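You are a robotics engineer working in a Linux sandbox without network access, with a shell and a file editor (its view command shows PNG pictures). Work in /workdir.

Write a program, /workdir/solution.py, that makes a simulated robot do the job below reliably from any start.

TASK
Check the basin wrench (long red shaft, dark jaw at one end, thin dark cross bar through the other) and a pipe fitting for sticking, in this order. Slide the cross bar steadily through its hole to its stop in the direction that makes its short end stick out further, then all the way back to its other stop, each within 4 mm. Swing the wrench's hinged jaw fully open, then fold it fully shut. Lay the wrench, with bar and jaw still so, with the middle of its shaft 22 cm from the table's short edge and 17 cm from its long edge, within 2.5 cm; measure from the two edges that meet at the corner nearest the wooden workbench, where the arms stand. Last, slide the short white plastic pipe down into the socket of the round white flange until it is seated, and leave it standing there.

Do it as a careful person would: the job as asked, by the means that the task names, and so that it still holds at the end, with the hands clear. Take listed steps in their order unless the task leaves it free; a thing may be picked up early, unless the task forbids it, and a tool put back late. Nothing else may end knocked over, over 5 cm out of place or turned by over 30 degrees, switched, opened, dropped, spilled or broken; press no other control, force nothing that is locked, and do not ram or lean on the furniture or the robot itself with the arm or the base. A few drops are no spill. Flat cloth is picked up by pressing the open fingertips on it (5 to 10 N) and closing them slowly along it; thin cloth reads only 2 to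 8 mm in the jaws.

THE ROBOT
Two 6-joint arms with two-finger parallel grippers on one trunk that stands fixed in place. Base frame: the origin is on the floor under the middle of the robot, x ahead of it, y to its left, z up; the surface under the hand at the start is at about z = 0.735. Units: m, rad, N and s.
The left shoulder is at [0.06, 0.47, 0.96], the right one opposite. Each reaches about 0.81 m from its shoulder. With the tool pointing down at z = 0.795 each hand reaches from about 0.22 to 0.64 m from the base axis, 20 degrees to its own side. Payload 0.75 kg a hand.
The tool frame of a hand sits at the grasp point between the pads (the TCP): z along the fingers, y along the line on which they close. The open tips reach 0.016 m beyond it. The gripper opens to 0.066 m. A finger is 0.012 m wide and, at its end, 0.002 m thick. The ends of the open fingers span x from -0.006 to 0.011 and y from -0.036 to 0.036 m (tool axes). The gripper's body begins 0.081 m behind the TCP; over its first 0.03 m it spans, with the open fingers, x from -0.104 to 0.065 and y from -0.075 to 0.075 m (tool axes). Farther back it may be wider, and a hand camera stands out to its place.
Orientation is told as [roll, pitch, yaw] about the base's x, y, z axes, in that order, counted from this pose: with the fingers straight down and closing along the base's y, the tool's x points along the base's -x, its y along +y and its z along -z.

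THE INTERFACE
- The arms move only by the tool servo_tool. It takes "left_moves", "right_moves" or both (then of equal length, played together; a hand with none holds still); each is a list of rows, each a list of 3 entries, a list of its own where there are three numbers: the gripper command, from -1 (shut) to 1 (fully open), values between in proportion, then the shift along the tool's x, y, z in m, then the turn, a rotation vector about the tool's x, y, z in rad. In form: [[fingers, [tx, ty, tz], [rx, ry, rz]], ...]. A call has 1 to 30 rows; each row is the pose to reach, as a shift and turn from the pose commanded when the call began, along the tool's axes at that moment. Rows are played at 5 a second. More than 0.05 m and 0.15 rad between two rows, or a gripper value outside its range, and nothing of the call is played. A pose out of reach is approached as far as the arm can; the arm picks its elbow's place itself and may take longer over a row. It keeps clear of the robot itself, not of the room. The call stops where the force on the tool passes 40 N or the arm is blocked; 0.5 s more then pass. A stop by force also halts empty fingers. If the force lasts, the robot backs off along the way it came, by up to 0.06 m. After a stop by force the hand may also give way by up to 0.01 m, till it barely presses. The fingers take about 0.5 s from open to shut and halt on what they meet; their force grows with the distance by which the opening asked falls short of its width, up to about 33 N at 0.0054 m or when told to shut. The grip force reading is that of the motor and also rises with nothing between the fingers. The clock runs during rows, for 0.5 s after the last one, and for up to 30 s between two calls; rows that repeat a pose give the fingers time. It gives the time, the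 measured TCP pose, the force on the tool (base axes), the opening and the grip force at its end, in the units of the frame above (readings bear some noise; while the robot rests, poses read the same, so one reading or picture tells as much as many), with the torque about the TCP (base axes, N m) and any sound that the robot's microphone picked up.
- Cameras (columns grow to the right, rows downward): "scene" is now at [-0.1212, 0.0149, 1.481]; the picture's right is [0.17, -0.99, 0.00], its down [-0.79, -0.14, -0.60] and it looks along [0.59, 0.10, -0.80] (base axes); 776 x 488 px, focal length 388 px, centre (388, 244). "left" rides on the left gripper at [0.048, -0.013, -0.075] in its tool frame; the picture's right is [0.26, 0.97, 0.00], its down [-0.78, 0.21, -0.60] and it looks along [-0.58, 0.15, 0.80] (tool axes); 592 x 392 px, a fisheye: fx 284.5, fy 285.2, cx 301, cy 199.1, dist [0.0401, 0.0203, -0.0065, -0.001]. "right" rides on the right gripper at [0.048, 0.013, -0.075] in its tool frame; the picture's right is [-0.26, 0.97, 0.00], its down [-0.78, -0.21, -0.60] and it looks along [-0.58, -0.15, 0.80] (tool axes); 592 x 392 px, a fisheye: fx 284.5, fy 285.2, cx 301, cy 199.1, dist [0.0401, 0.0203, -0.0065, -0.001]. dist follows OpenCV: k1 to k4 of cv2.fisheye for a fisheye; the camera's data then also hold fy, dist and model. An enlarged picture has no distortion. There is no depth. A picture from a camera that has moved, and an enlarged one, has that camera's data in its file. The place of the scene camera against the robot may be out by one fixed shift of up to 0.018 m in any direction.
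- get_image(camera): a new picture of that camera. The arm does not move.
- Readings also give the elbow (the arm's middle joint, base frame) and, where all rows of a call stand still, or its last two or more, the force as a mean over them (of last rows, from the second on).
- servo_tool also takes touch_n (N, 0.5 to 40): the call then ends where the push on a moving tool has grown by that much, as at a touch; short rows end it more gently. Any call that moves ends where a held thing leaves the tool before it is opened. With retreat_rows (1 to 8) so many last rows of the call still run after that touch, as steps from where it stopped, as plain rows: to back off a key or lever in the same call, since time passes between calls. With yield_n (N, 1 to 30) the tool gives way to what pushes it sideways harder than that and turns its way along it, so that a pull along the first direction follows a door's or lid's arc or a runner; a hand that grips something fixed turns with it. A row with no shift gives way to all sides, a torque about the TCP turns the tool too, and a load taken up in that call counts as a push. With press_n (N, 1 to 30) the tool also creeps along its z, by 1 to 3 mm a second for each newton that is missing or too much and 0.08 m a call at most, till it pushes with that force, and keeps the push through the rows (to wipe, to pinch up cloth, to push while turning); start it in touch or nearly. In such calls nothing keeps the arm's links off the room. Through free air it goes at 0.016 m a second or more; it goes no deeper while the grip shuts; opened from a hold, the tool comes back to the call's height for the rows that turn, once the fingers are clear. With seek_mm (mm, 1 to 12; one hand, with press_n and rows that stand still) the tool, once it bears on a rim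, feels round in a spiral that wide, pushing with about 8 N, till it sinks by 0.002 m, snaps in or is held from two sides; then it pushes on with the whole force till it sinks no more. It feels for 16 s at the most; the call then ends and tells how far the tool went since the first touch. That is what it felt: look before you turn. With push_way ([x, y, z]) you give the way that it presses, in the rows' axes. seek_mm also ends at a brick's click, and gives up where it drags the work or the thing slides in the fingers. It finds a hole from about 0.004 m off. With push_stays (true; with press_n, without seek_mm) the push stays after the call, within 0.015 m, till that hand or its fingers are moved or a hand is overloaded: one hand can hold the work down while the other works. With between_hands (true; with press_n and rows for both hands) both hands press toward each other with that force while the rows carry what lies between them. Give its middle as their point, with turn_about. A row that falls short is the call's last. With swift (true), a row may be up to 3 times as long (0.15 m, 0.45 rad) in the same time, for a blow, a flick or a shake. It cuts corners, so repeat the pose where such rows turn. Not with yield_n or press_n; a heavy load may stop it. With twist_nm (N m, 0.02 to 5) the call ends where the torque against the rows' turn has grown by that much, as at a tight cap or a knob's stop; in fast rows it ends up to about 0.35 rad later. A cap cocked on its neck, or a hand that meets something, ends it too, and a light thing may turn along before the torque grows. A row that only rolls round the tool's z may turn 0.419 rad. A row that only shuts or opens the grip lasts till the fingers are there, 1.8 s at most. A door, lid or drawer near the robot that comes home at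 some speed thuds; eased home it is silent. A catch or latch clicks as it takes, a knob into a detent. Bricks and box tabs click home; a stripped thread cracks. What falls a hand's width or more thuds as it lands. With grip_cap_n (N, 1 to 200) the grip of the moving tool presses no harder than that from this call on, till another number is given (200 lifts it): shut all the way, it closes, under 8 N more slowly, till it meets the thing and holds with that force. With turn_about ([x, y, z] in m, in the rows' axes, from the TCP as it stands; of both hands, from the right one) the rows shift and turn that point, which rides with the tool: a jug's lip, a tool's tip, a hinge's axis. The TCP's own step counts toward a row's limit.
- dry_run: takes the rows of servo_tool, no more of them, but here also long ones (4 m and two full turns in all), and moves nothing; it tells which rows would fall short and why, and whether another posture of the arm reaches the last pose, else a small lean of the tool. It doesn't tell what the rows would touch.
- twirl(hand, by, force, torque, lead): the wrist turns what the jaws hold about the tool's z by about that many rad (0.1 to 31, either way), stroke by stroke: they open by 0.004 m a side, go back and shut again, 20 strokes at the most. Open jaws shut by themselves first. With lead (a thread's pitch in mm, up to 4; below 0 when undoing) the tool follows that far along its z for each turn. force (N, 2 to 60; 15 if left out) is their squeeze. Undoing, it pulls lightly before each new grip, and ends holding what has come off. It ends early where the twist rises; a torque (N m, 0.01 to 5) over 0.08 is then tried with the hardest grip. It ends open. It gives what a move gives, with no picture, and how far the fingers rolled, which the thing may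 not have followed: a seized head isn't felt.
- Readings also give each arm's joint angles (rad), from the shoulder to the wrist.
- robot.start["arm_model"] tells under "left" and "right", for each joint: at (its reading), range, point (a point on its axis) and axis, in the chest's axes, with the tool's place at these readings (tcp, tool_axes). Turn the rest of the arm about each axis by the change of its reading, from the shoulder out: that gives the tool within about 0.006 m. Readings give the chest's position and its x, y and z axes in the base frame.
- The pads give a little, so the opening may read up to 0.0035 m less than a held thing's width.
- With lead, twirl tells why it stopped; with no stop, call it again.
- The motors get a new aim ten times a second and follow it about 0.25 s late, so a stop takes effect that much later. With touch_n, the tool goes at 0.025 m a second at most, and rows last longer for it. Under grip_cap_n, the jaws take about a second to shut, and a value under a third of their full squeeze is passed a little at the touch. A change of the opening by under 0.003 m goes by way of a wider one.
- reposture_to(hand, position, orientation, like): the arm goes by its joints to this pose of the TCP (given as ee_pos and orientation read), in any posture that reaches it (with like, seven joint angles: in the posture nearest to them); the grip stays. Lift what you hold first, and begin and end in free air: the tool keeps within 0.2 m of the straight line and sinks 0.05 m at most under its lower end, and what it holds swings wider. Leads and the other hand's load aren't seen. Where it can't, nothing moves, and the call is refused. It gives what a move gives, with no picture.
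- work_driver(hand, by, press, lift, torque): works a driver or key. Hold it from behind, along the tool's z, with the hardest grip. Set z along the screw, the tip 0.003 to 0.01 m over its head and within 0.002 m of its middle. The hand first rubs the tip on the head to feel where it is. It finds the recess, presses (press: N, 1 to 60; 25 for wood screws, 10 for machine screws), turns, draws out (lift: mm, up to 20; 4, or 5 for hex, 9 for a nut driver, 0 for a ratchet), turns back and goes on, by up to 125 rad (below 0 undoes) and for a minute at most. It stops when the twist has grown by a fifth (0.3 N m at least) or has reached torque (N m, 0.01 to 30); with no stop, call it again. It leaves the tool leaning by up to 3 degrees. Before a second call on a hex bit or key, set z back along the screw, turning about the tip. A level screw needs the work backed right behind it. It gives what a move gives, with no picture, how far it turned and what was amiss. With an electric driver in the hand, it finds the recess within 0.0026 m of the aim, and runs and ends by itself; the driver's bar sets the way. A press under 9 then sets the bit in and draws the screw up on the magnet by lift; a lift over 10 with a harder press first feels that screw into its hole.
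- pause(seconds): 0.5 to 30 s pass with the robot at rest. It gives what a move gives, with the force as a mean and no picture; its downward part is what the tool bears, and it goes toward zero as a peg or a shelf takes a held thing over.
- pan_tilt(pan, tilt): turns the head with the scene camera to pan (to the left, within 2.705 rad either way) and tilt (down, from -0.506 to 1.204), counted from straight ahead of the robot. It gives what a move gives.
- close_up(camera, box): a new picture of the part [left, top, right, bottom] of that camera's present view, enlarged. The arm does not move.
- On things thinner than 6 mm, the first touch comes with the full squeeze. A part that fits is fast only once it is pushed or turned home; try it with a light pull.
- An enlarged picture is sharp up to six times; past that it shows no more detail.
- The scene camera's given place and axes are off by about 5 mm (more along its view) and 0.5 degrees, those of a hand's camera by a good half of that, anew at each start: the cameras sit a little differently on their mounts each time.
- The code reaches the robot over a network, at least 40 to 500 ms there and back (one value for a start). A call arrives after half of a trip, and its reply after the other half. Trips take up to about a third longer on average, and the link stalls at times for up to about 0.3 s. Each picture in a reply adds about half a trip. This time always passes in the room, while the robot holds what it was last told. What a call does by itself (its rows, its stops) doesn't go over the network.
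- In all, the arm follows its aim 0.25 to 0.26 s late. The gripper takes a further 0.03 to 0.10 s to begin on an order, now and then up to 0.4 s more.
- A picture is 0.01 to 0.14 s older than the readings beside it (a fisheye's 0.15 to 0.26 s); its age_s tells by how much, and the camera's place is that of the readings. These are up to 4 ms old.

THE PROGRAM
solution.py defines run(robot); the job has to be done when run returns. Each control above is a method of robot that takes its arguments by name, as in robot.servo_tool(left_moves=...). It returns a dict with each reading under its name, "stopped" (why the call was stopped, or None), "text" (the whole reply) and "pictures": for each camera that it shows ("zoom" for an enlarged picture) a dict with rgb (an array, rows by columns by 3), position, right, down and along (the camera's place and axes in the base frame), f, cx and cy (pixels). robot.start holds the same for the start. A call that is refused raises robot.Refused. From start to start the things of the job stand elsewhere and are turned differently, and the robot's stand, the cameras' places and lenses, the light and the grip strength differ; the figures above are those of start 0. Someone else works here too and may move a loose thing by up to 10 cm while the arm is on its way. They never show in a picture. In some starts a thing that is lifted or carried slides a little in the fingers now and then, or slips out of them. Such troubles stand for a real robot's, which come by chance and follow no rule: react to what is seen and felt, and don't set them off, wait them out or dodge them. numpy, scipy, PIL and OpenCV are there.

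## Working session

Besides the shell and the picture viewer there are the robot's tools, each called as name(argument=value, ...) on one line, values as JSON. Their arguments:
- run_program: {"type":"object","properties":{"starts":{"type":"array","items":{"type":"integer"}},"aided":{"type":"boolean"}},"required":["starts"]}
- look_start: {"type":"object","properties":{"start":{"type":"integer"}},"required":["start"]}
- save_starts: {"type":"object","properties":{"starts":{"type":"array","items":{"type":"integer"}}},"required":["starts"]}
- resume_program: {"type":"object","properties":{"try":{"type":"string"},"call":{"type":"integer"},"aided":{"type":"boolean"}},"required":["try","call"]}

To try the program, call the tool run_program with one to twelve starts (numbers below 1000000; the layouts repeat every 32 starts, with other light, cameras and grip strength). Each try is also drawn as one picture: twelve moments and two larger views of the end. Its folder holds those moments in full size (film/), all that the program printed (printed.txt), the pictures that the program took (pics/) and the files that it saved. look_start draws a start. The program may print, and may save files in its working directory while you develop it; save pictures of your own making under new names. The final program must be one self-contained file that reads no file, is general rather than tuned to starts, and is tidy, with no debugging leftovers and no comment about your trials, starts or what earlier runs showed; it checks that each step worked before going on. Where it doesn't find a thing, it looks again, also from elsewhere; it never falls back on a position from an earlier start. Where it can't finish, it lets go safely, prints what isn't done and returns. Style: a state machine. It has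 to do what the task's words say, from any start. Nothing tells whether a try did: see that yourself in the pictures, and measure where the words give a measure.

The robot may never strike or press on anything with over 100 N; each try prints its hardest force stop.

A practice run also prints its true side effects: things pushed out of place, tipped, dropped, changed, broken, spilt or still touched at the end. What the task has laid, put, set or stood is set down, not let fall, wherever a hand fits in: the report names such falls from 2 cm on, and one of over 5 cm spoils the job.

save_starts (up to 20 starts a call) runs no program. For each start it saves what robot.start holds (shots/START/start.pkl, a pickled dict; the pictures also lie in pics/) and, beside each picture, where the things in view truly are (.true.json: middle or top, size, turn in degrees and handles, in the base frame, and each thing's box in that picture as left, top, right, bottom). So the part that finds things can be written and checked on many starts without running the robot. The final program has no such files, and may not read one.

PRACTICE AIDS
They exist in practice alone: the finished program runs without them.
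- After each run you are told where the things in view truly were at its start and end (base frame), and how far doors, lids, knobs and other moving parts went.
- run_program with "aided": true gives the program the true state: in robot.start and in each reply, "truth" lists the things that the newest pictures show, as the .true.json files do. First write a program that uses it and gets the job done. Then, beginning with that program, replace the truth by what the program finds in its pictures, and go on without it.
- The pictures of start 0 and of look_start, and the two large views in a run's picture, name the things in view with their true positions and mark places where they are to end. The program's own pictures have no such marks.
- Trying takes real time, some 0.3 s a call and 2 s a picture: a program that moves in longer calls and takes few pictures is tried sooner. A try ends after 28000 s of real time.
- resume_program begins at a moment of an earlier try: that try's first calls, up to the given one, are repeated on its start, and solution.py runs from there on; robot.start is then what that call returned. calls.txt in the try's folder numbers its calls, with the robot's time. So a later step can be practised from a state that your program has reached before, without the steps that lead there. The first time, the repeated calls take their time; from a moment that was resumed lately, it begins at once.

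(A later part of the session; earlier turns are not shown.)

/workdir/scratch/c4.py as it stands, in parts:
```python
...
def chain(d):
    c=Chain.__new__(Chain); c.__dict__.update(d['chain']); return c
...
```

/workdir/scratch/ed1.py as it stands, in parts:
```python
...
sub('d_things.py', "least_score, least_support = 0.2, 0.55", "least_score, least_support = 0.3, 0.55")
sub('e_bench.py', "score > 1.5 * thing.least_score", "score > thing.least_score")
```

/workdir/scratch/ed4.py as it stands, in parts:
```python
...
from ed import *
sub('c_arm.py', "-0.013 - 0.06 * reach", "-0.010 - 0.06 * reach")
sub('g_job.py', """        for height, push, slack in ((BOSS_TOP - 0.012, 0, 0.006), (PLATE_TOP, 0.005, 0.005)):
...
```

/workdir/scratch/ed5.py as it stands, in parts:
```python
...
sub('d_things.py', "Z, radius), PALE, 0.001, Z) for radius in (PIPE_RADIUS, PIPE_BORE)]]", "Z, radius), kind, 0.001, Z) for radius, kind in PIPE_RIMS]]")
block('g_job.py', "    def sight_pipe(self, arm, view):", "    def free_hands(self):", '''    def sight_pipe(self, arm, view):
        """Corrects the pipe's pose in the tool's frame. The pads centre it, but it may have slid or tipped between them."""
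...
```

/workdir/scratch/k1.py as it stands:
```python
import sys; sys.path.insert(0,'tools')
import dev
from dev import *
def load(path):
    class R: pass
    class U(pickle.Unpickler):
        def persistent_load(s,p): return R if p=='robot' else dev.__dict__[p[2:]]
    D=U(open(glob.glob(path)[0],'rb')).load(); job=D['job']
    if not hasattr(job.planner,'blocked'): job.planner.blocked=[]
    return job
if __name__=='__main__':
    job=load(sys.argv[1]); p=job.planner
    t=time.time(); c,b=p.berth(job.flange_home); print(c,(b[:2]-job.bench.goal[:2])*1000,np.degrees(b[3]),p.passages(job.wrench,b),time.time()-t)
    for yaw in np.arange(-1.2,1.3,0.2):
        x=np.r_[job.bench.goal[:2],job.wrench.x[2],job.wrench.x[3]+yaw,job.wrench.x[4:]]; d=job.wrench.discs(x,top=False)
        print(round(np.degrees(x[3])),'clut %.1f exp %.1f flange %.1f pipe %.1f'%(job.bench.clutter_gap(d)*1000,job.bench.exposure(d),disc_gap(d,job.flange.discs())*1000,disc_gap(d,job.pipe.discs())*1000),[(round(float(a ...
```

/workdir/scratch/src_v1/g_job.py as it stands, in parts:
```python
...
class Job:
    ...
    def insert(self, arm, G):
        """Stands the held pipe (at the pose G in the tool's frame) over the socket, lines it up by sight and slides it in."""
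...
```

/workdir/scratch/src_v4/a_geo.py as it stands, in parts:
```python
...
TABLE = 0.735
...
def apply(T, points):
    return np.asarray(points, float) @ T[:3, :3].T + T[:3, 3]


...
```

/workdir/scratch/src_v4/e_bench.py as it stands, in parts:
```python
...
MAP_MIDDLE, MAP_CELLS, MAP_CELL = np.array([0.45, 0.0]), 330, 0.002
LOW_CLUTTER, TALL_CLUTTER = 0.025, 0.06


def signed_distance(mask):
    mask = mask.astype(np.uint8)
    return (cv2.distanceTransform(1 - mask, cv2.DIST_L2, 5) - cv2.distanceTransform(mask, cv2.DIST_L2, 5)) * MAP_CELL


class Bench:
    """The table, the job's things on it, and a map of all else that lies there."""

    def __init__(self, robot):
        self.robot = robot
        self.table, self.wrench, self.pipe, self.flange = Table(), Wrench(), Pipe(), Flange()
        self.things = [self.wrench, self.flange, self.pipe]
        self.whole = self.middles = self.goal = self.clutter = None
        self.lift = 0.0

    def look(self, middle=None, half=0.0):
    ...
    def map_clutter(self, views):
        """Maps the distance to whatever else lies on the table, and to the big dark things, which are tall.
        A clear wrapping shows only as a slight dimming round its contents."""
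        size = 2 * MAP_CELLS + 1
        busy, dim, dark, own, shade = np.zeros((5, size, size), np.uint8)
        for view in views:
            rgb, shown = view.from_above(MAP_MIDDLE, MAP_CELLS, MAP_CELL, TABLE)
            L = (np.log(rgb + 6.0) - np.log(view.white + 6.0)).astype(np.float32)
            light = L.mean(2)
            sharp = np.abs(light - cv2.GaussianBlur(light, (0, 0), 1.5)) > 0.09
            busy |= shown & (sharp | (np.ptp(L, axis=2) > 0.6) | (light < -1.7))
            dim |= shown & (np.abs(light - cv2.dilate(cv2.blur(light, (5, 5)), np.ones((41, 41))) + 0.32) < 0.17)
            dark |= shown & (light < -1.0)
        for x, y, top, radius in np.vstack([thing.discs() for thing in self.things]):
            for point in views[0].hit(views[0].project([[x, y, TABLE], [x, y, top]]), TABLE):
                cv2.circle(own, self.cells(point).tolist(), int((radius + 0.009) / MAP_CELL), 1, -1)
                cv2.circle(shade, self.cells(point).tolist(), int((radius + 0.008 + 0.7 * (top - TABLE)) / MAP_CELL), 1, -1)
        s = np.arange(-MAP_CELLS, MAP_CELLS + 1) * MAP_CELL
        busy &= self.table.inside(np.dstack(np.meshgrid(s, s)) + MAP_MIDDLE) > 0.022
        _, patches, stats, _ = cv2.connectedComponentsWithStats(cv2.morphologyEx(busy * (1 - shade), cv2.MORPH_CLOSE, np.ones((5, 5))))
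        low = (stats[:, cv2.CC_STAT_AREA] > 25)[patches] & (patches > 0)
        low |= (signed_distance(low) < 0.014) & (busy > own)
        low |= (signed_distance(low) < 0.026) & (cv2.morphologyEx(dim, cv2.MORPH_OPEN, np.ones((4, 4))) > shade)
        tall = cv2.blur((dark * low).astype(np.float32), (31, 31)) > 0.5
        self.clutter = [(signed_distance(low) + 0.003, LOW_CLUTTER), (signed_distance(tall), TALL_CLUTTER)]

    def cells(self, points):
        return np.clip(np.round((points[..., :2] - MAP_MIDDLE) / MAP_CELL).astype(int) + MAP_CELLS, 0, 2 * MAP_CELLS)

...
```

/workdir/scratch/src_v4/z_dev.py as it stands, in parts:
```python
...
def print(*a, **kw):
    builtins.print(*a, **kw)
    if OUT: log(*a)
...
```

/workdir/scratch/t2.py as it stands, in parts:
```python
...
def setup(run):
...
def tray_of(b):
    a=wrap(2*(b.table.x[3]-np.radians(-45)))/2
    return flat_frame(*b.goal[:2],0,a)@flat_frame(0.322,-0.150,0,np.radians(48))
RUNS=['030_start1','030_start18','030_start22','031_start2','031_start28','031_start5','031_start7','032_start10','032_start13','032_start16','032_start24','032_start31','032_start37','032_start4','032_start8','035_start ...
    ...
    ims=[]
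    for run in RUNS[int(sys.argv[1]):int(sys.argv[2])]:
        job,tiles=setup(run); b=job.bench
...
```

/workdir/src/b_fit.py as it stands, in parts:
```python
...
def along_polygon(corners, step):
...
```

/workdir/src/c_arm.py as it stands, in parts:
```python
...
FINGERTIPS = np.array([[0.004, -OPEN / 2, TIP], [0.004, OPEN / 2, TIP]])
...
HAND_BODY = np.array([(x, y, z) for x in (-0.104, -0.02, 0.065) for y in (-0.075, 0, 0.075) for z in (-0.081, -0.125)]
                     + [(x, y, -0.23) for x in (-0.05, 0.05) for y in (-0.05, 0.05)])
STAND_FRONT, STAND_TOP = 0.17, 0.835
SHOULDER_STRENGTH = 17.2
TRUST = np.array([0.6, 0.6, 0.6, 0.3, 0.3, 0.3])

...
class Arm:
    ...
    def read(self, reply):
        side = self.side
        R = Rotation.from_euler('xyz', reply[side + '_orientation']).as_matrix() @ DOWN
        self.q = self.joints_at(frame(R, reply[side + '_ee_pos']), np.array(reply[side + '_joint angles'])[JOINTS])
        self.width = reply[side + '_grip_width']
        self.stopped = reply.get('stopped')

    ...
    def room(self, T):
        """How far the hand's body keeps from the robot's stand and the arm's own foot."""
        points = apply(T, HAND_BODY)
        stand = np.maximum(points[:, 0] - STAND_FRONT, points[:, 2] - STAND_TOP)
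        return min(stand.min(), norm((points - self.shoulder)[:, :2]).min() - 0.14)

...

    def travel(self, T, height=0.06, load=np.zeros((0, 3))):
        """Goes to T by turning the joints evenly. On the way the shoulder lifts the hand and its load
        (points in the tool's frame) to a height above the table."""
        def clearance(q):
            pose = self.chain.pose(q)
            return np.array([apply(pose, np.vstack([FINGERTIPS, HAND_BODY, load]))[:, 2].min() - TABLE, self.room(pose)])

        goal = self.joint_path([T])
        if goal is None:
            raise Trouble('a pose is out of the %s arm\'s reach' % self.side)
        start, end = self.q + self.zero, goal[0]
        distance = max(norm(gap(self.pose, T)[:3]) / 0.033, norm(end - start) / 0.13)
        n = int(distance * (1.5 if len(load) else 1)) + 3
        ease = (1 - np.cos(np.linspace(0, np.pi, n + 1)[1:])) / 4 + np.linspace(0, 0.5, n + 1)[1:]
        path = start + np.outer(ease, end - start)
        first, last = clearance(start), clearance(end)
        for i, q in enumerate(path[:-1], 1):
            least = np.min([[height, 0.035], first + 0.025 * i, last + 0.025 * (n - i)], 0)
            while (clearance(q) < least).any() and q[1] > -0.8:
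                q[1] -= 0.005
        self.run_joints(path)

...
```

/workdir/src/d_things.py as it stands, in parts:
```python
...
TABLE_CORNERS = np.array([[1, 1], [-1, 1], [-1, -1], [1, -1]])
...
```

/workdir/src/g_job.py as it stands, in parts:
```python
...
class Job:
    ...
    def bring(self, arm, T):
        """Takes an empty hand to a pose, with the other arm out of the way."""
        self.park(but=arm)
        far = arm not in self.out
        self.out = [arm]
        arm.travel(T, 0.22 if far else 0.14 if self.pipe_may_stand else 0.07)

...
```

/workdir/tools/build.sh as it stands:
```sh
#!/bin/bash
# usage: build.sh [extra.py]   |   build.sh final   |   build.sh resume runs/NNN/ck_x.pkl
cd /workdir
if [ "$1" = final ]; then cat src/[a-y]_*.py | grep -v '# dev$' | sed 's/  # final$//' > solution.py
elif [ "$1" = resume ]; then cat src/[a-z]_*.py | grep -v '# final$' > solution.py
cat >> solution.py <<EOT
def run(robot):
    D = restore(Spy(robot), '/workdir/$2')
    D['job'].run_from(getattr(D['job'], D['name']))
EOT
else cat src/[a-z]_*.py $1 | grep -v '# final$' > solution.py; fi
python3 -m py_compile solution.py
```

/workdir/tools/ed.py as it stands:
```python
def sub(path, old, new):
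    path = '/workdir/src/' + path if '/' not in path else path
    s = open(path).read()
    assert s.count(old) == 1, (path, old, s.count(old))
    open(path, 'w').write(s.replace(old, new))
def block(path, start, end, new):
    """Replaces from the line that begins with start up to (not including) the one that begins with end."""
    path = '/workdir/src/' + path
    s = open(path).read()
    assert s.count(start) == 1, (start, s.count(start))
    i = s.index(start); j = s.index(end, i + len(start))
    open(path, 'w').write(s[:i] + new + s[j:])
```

View /workdir/scratch/o.png

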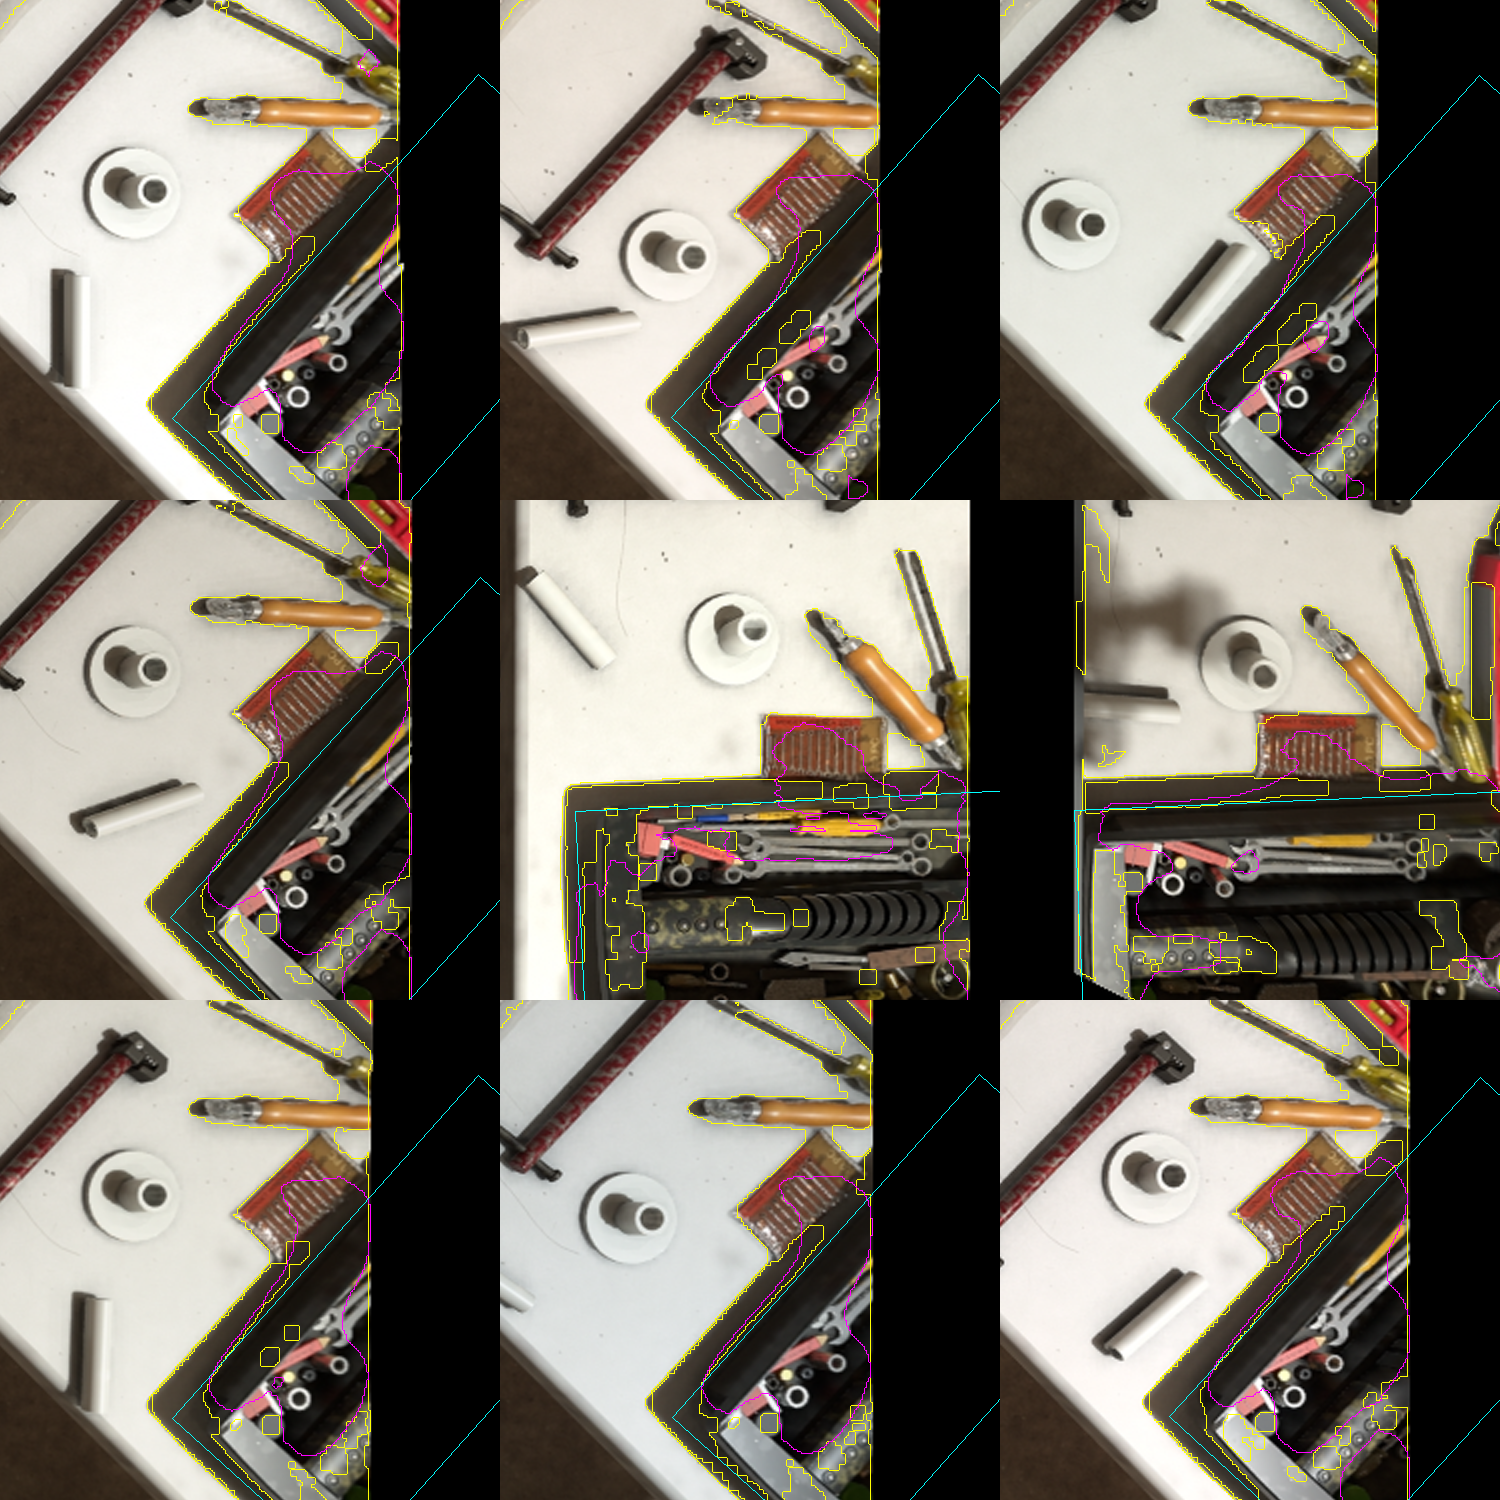

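```bash
cd /workdir; cp -r src scratch/src_v5; python3 - <<'E'
import sys; sys.path.insert(0,'tools')
from ed import *
sub('e_bench.py', "LOW_CLUTTER, TALL_CLUTTER = 0.025, 0.06\n", "LOW_CLUTTER = 0.025\n")
sub('c_arm.py', "STAND_FRONT, STAND_TOP = 0.17, 0.835\n", "STAND_FRONT, STAND_TOP = 0.17, 0.835\nTALL_CLUTTER = 0.07\n")
sub('e_bench.py', '''        """Maps the distance to whatever else lies on the table, and to the big dark things, which are tall.
        A clear wrapping shows only as a slight dimming round its contents."""''',
'''        """Maps the distance to whatever else lies on the table, and to the big black things, which are tall and overhang their shadows.
        A clear wrapping shows only as a slight dimming round its contents."""''')
sub('e_bench.py', "busy, dim, dark, own, shade = np.zeros((5, size, size), np.uint8)", "busy, dim, dark, black, own, shade, bulk = np.zeros((7, size, size), np.uint8)")
sub('e_bench.py', "            dark |= shown & (light < -1.0)\n", "            dark |= shown & (L.max(2) < -0.8)\n            black |= shown & (light < -1.6)\n")
sub('e_bench.py', '''        tall = cv2.blur((dark * low).astype(np.float32), (31, 31)) > 0.5
''', '''        for rim in cv2.findContours(cv2.medianBlur(black * low, 11), cv2.RETR_EXTERNAL, cv2.CHAIN_APPROX_SIMPLE)[0]:
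            if cv2.contourArea(rim) * MAP_CELL ** 2 > 0.004:
                cv2.fillConvexPoly(bulk, cv2.convexHull(rim), 1)
        beside = signed_distance(bulk)
        tall = (beside < 0.018) | (beside < 0.045) & (cv2.medianBlur(dark, 7) > shade)
''')
sub('c_arm.py', '''        """Goes to T by turning the joints evenly. On the way the shoulder lifts the hand and its load
        (points in the tool's frame) to a height above the table."""
        def clearance(q):
            pose = self.chain.pose(q)
            return np.array([apply(pose, np.vstack([FINGERTIPS, HAND_BODY, load]))[:, 2].min() - TABLE, self.room(pose)])
''', '''        """Goes to T by turning the joints evenly. On the way the shoulder lifts the fingers and their load
        (points in the tool's frame) to a height above the table, and the hand's body over the tall things too."""
        def clearance(q):
            pose = self.chain.pose(q)
            lowest = [apply(pose, points)[:, 2].min() - TABLE for points in (np.vstack([FINGERTIPS, load]), HAND_BODY)]
            return np.r_[lowest, self.room(pose)]
''')
sub('c_arm.py', "least = np.min([[height, 0.035], first", "least = np.min([[height, max(height, TALL_CLUTTER + 0.005), 0.035], first")
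sub('c_arm.py', "def travel(self, T, height=0.06, load", "def travel(self, T, height, load")
sub('g_job.py', "0.14 if self.pipe_may_stand else 0.07)", "0.14 if self.pipe_may_stand else TALL_CLUTTER + 0.005)")
E
python3 scratch/t2.py 0 9
```

```text
(no output)
```

View /workdir/scratch/o.png

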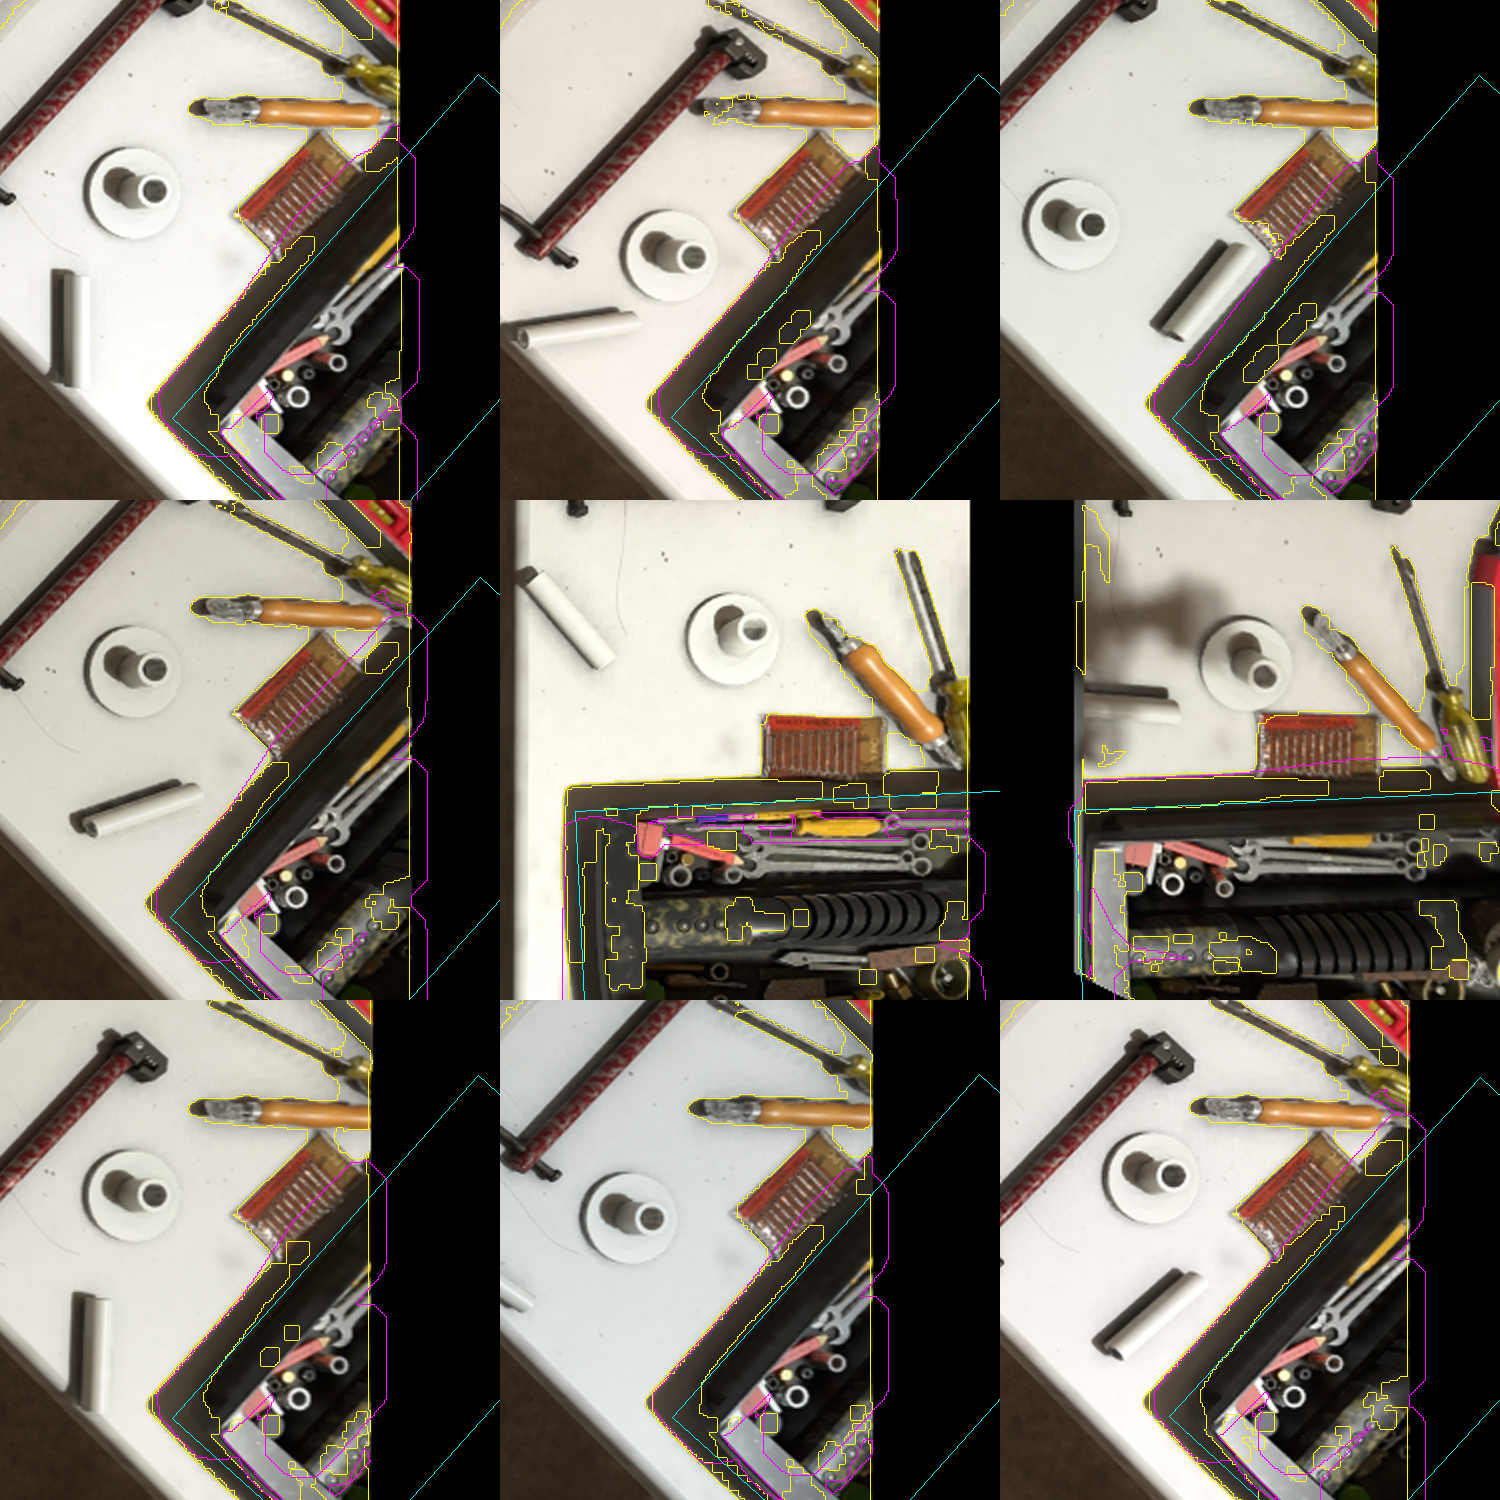

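```bash
cd /workdir; python3 - <<'E'
import sys; sys.path.insert(0,'tools')
from ed import *
s=open('src/e_bench.py').read()
a=s.index("        for rim in cv2.findContours"); b=s.index("        self.clutter = [")
s=s[:a]+'''        dark |= signed_distance(cv2.medianBlur(black * low, 11)) < 0.012
        dark = large(cv2.medianBlur(dark * (1 - shade) * (signed_distance(low) < 0.02), 11), 0.008)
        tall = signed_distance(signed_distance(dark) < 0.03) < -0.028
'''+s[b:]
s=s.replace("busy, dim, dark, black, own, shade, bulk = np.zeros((7,", "busy, dim, dark, black, own, shade = np.zeros((6,")
s=s.replace('''        _, patches, stats, _ = cv2.connectedComponentsWithStats(cv2.morphologyEx(busy * (1 - shade), cv2.MORPH_CLOSE, np.ones((5, 5))))
        low = (stats[:, cv2.CC_STAT_AREA] > 25)[patches] & (patches > 0)
''','''        low = large(cv2.morphologyEx(busy * (1 - shade), cv2.MORPH_CLOSE, np.ones((5, 5))), 0.0001)
''')
s=s.replace('''

class Bench:''','''

def large(mask, area):
    """Those patches of a map that are larger than this."""
    _, patches, stats, _ = cv2.connectedComponentsWithStats(mask)
    return (stats[:, cv2.CC_STAT_AREA] * MAP_CELL ** 2 > area)[patches] & (patches > 0)


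class Bench:''')
s=s.replace("and to the big black things, which are tall and overhang their shadows.","and to the big dark things, which are tall and overhang their shadows.")
open('src/e_bench.py','w').write(s)
E
python3 scratch/t2.py 0 9
```

```text
(no output)
```

View /workdir/scratch/o.png

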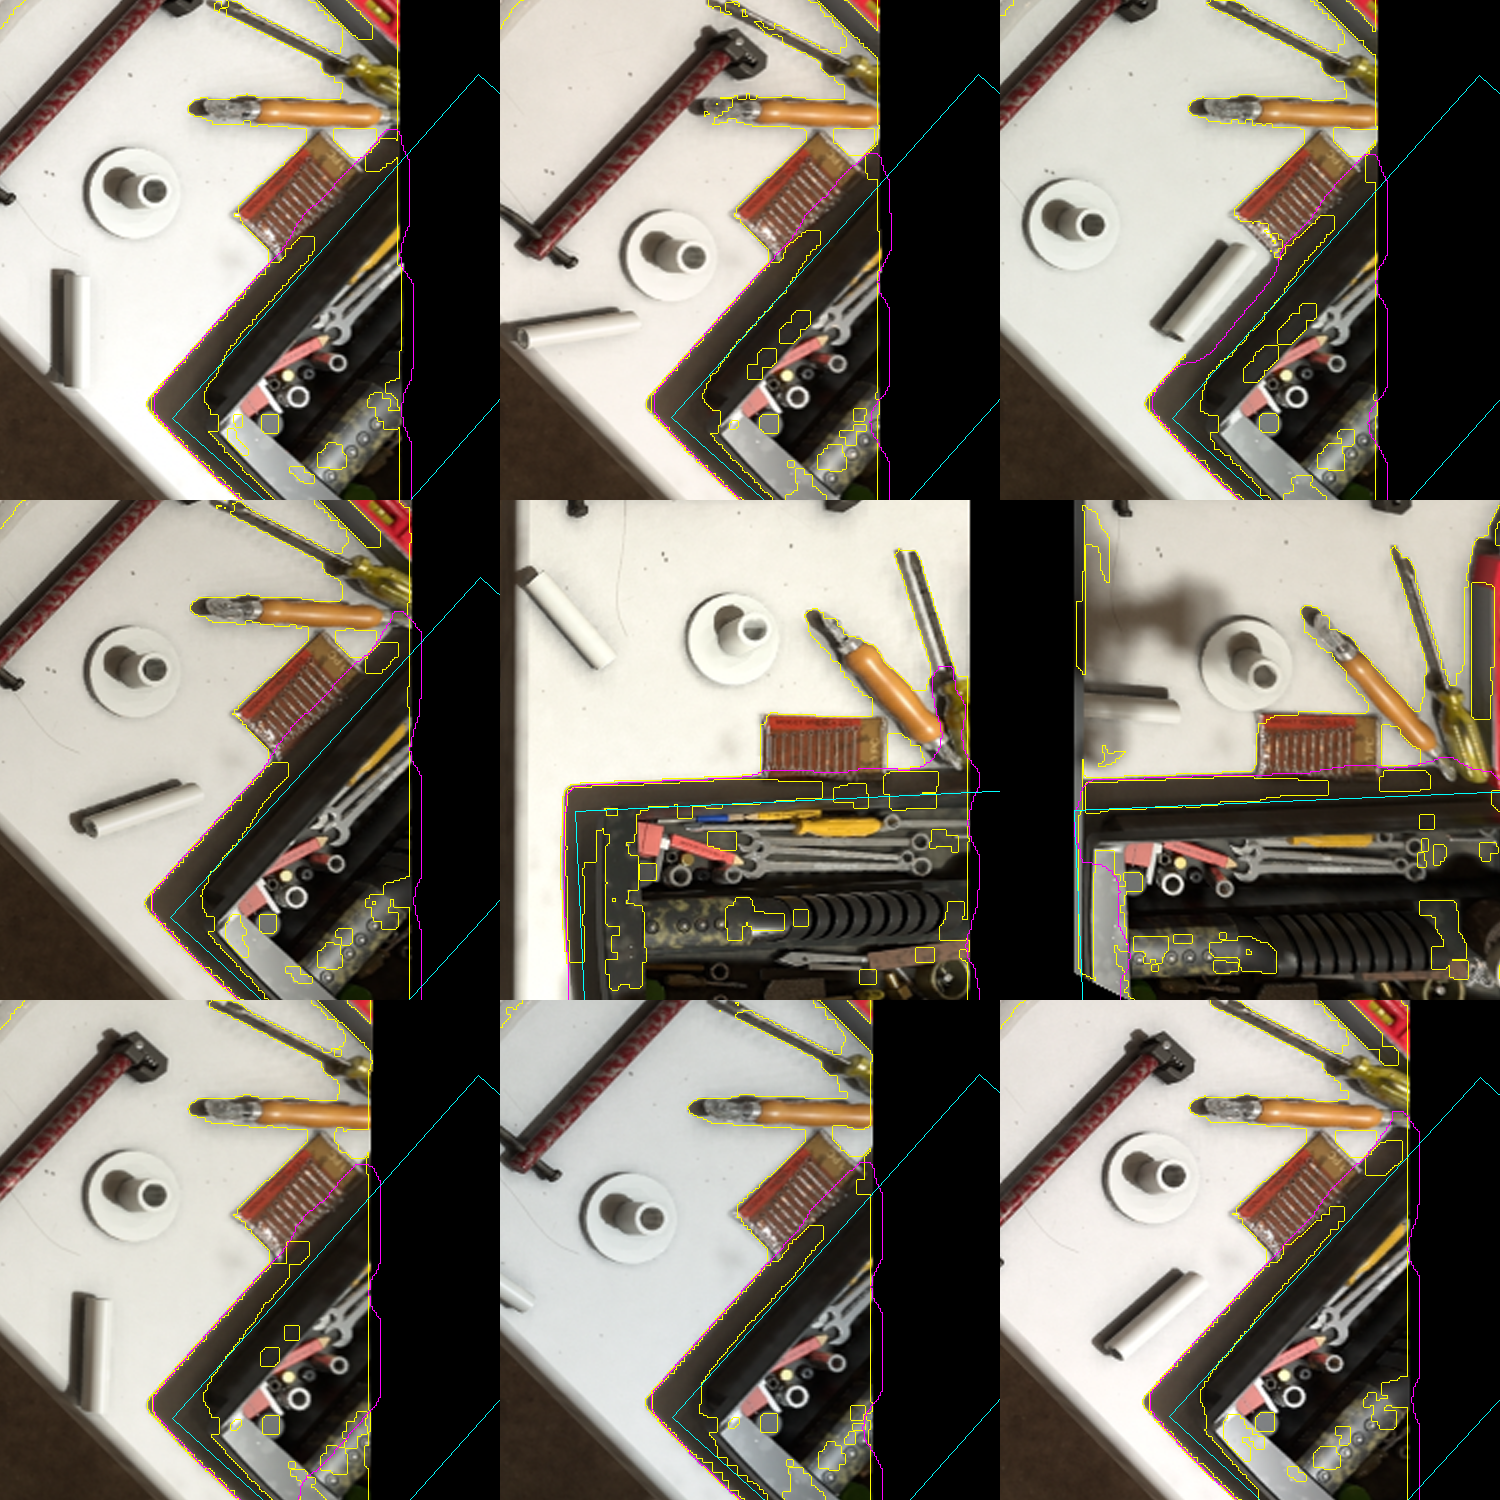

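```bash
cd /workdir; cat > scratch/t3.py <<'E'
from t2 import *
for run in RUNS:
    job,tiles=setup(run); b=job.bench
    b.map_clutter(tiles); tray=tray_of(b)
    pts,_=along_polygon(TABLE_CORNERS*[0.23,0.116],0.005); P=apply(tray,np.c_[pts,0*pts[:,0]])
    P=P[(P[:,0]<0.65)&(P[:,0]>0.22)&(abs(P[:,1])<0.55)]
    c,r=b.cells(P).T; d=b.clutter[1][0][r,c]
    tall=b.clutter[1][0]<0
    s=np.arange(-MAP_CELLS,MAP_CELLS+1)*MAP_CELL; G=np.dstack(np.meshgrid(s,s))+MAP_MIDDLE
    out=(np.abs((G-tray[:2,3])@tray[:2,:2])-[0.23,0.116]).max(-1)
    print(run,'worst %.0f median %.0f'%(d.max()*1000,np.median(d)*1000),'false area cm2 %.0f'%((tall&(out>0.03)).sum()*0.04))
E
cd scratch; sed -i "s#f'runs/#f'/workdir/runs/#g; s#sys.path.insert(0,'tools')#sys.path.insert(0,'/workdir/tools')#" t2.py; cd ..; PYTHONPATH=scratch python3 scratch/t3.py; tools/build.sh
```

```text
Traceback (most recent call last):
  File "/workdir/scratch/t3.py", line 1, in <module>
    from t2 import *
  File "/workdir/scratch/t2.py", line 2, in <module>
    import dev
  File "/workdir/tools/dev.py", line 2, in <module>
    for _f in sorted(glob.glob('/workdir/src/[a-z]_*.py')): exec(compile(''.join('\n' if l.endswith('# final\n') else l for l in open(_f)), _f, 'exec'))
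                                                            ~~~~^^^^^^^^^^^^^^^^^^^^^^^^^^^^^^^^^^^^^^^^^^^^^^^^^^^^^^^^^^^^^^^^^^^^^^^^^^^^^^^^^^^^^^^^
  File "/workdir/src/a_geo.py", line 6, in <module>
    import cv2
ModuleNotFoundError: No module named 'cv2'
```

```bash
cd /workdir; python3 scratch/t3.py; tools/build.sh
```

```text
030_start1 worst -10 median -25 false area cm2 25
030_start18 worst -10 median -21 false area cm2 10
030_start22 worst -10 median -16 false area cm2 7
031_start2 worst -11 median -29 false area cm2 45
031_start28 worst -11 median -28 false area cm2 1747
031_start5 worst 40 median -30 false area cm2 5
031_start7 worst -10 median -22 false area cm2 5
032_start10 worst -11 median -20 false area cm2 8
032_start13 worst -11 median -29 false area cm2 39
032_start16 worst -4 median -14 false area cm2 12
032_start24 worst -10 median -25 false area cm2 25
032_start31 worst 3 median -16 false area cm2 19
032_start37 worst -6 median -30 false area cm2 6
032_start4 worst -10 median -23 false area cm2 31
032_start8 worst 12 median -16 false area cm2 12
035_start11 worst -11 median -23 false area cm2 6
035_start12 worst -11 median -22 false area cm2 14
035_start15 worst -11 median -22 false area cm2 9
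035_start17 worst -10 median -23 false area cm2 15
028_start3 worst -7 median -16 false area cm2 22
```

```bash
cd /workdir; sed -i "s#for run in RUNS\[int(sys.argv\[1\]):int(sys.argv\[2\])\]:#for run in sys.argv[1:]:#" scratch/t2.py; python3 scratch/t2.py 032_start16 032_start31 032_start8
```

```text
(no output)
```

View /workdir/scratch/o.png

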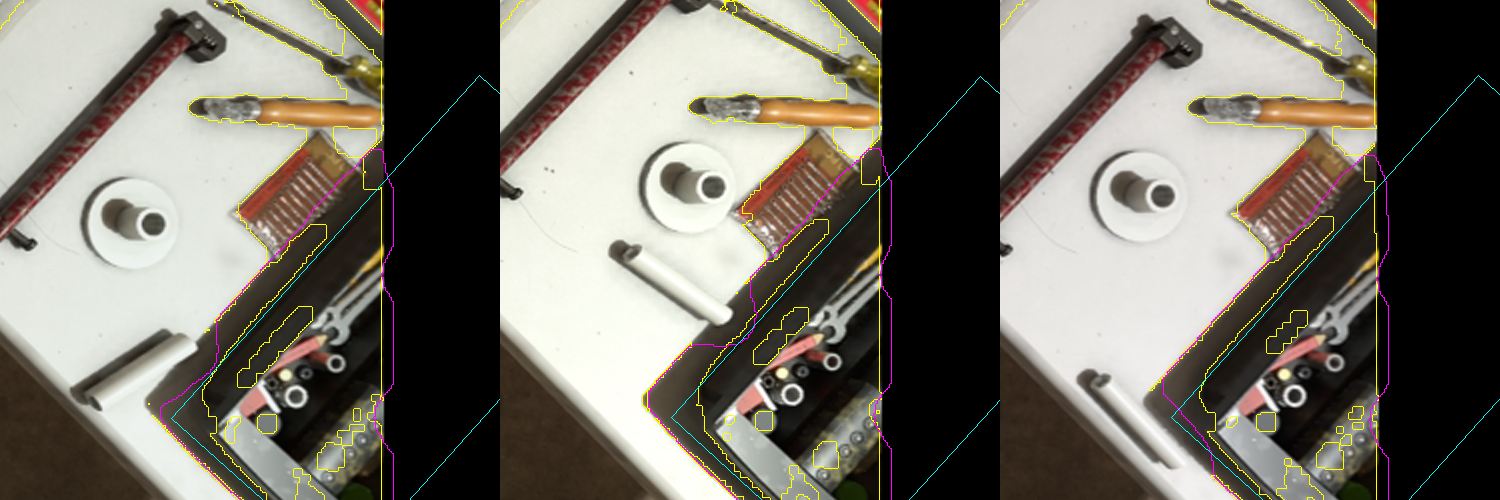

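```bash
cd /workdir; sed -i 's/dark = large(cv2.medianBlur(dark \* (1 - shade) \*/dark = large(cv2.medianBlur(dark * (1 - own) */' src/e_bench.py; python3 scratch/t3.py | awk '{printf "%s %s %s %s; ", $1,$3,$5,$9}'; python3 scratch/t2.py 032_start16 032_start31 032_start8; tools/build.sh
```

```text
030_start1 -10 -25 25; 030_start18 -10 -21 10; 030_start22 -10 -22 8; 031_start2 -11 -29 45; 031_start28 -11 -28 1747; 031_start5 40 -30 5; 031_start7 -10 -22 5; 032_start10 -11 -20 8; 032_start13 -11 -29 39; 032_start16 -10 -17 13; 032_start24 -10 -25 25; 032_start31 -10 -19 21; 032_start37 -6 -30 6; 032_start4 -10 -23 31; 032_start8 6 -17 13; 035_start11 -11 -23 6; 035_start12 -11 -22 17; 035_start15 -11 -22 11; 035_start17 -10 -23 15; 028_start3 -11 -20 23; 
```

View /workdir/scratch/o.png

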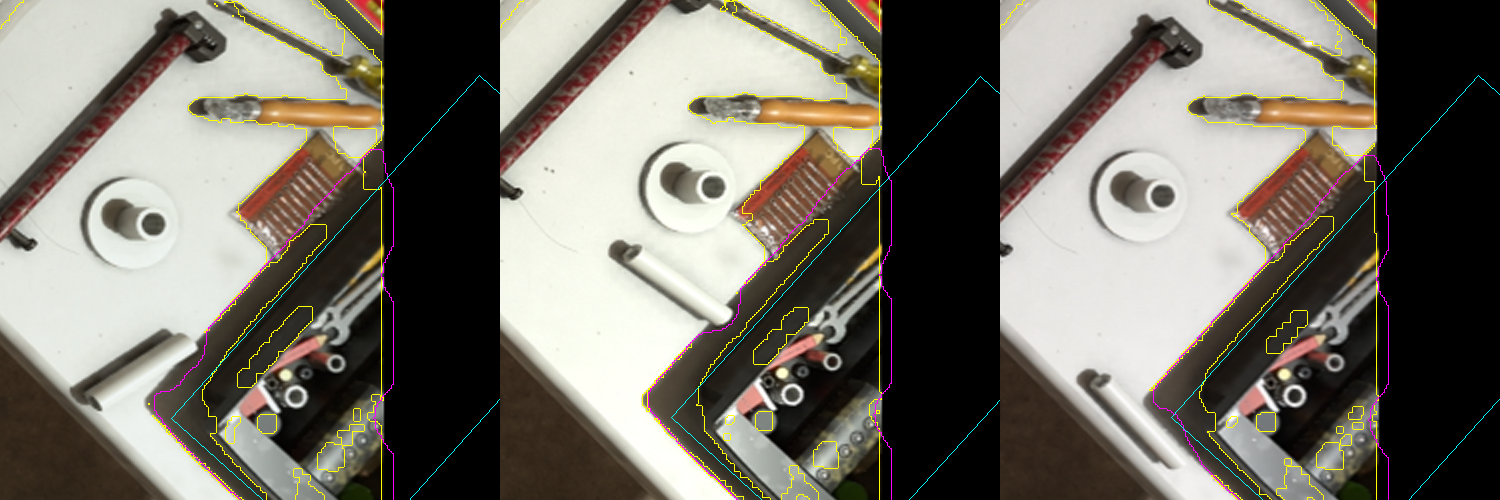

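```bash
cd /workdir; sed -i 's/(signed_distance(low) < 0.02), 11), 0.008)/(signed_distance(low) < 0.035), 11), 0.008)/' src/e_bench.py; python3 scratch/t3.py | awk '{printf "%s %s %s %s; ", $1,$3,$5,$9}'; tools/build.sh
```

```text
030_start1 -10 -25 33; 030_start18 -10 -21 13; 030_start22 -10 -22 12; 031_start2 -11 -29 54; 031_start28 -11 -28 1786; 031_start5 40 -30 5; 031_start7 -10 -22 7; 032_start10 -11 -20 11; 032_start13 -11 -29 49; 032_start16 -10 -18 17; 032_start24 -10 -25 31; 032_start31 -10 -19 26; 032_start37 -6 -30 6; 032_start4 -10 -25 39; 032_start8 -4 -17 16; 035_start11 -11 -23 7; 035_start12 -11 -22 17; 035_start15 -11 -22 11; 035_start17 -10 -23 21; 028_start3 -11 -20 26; 
```

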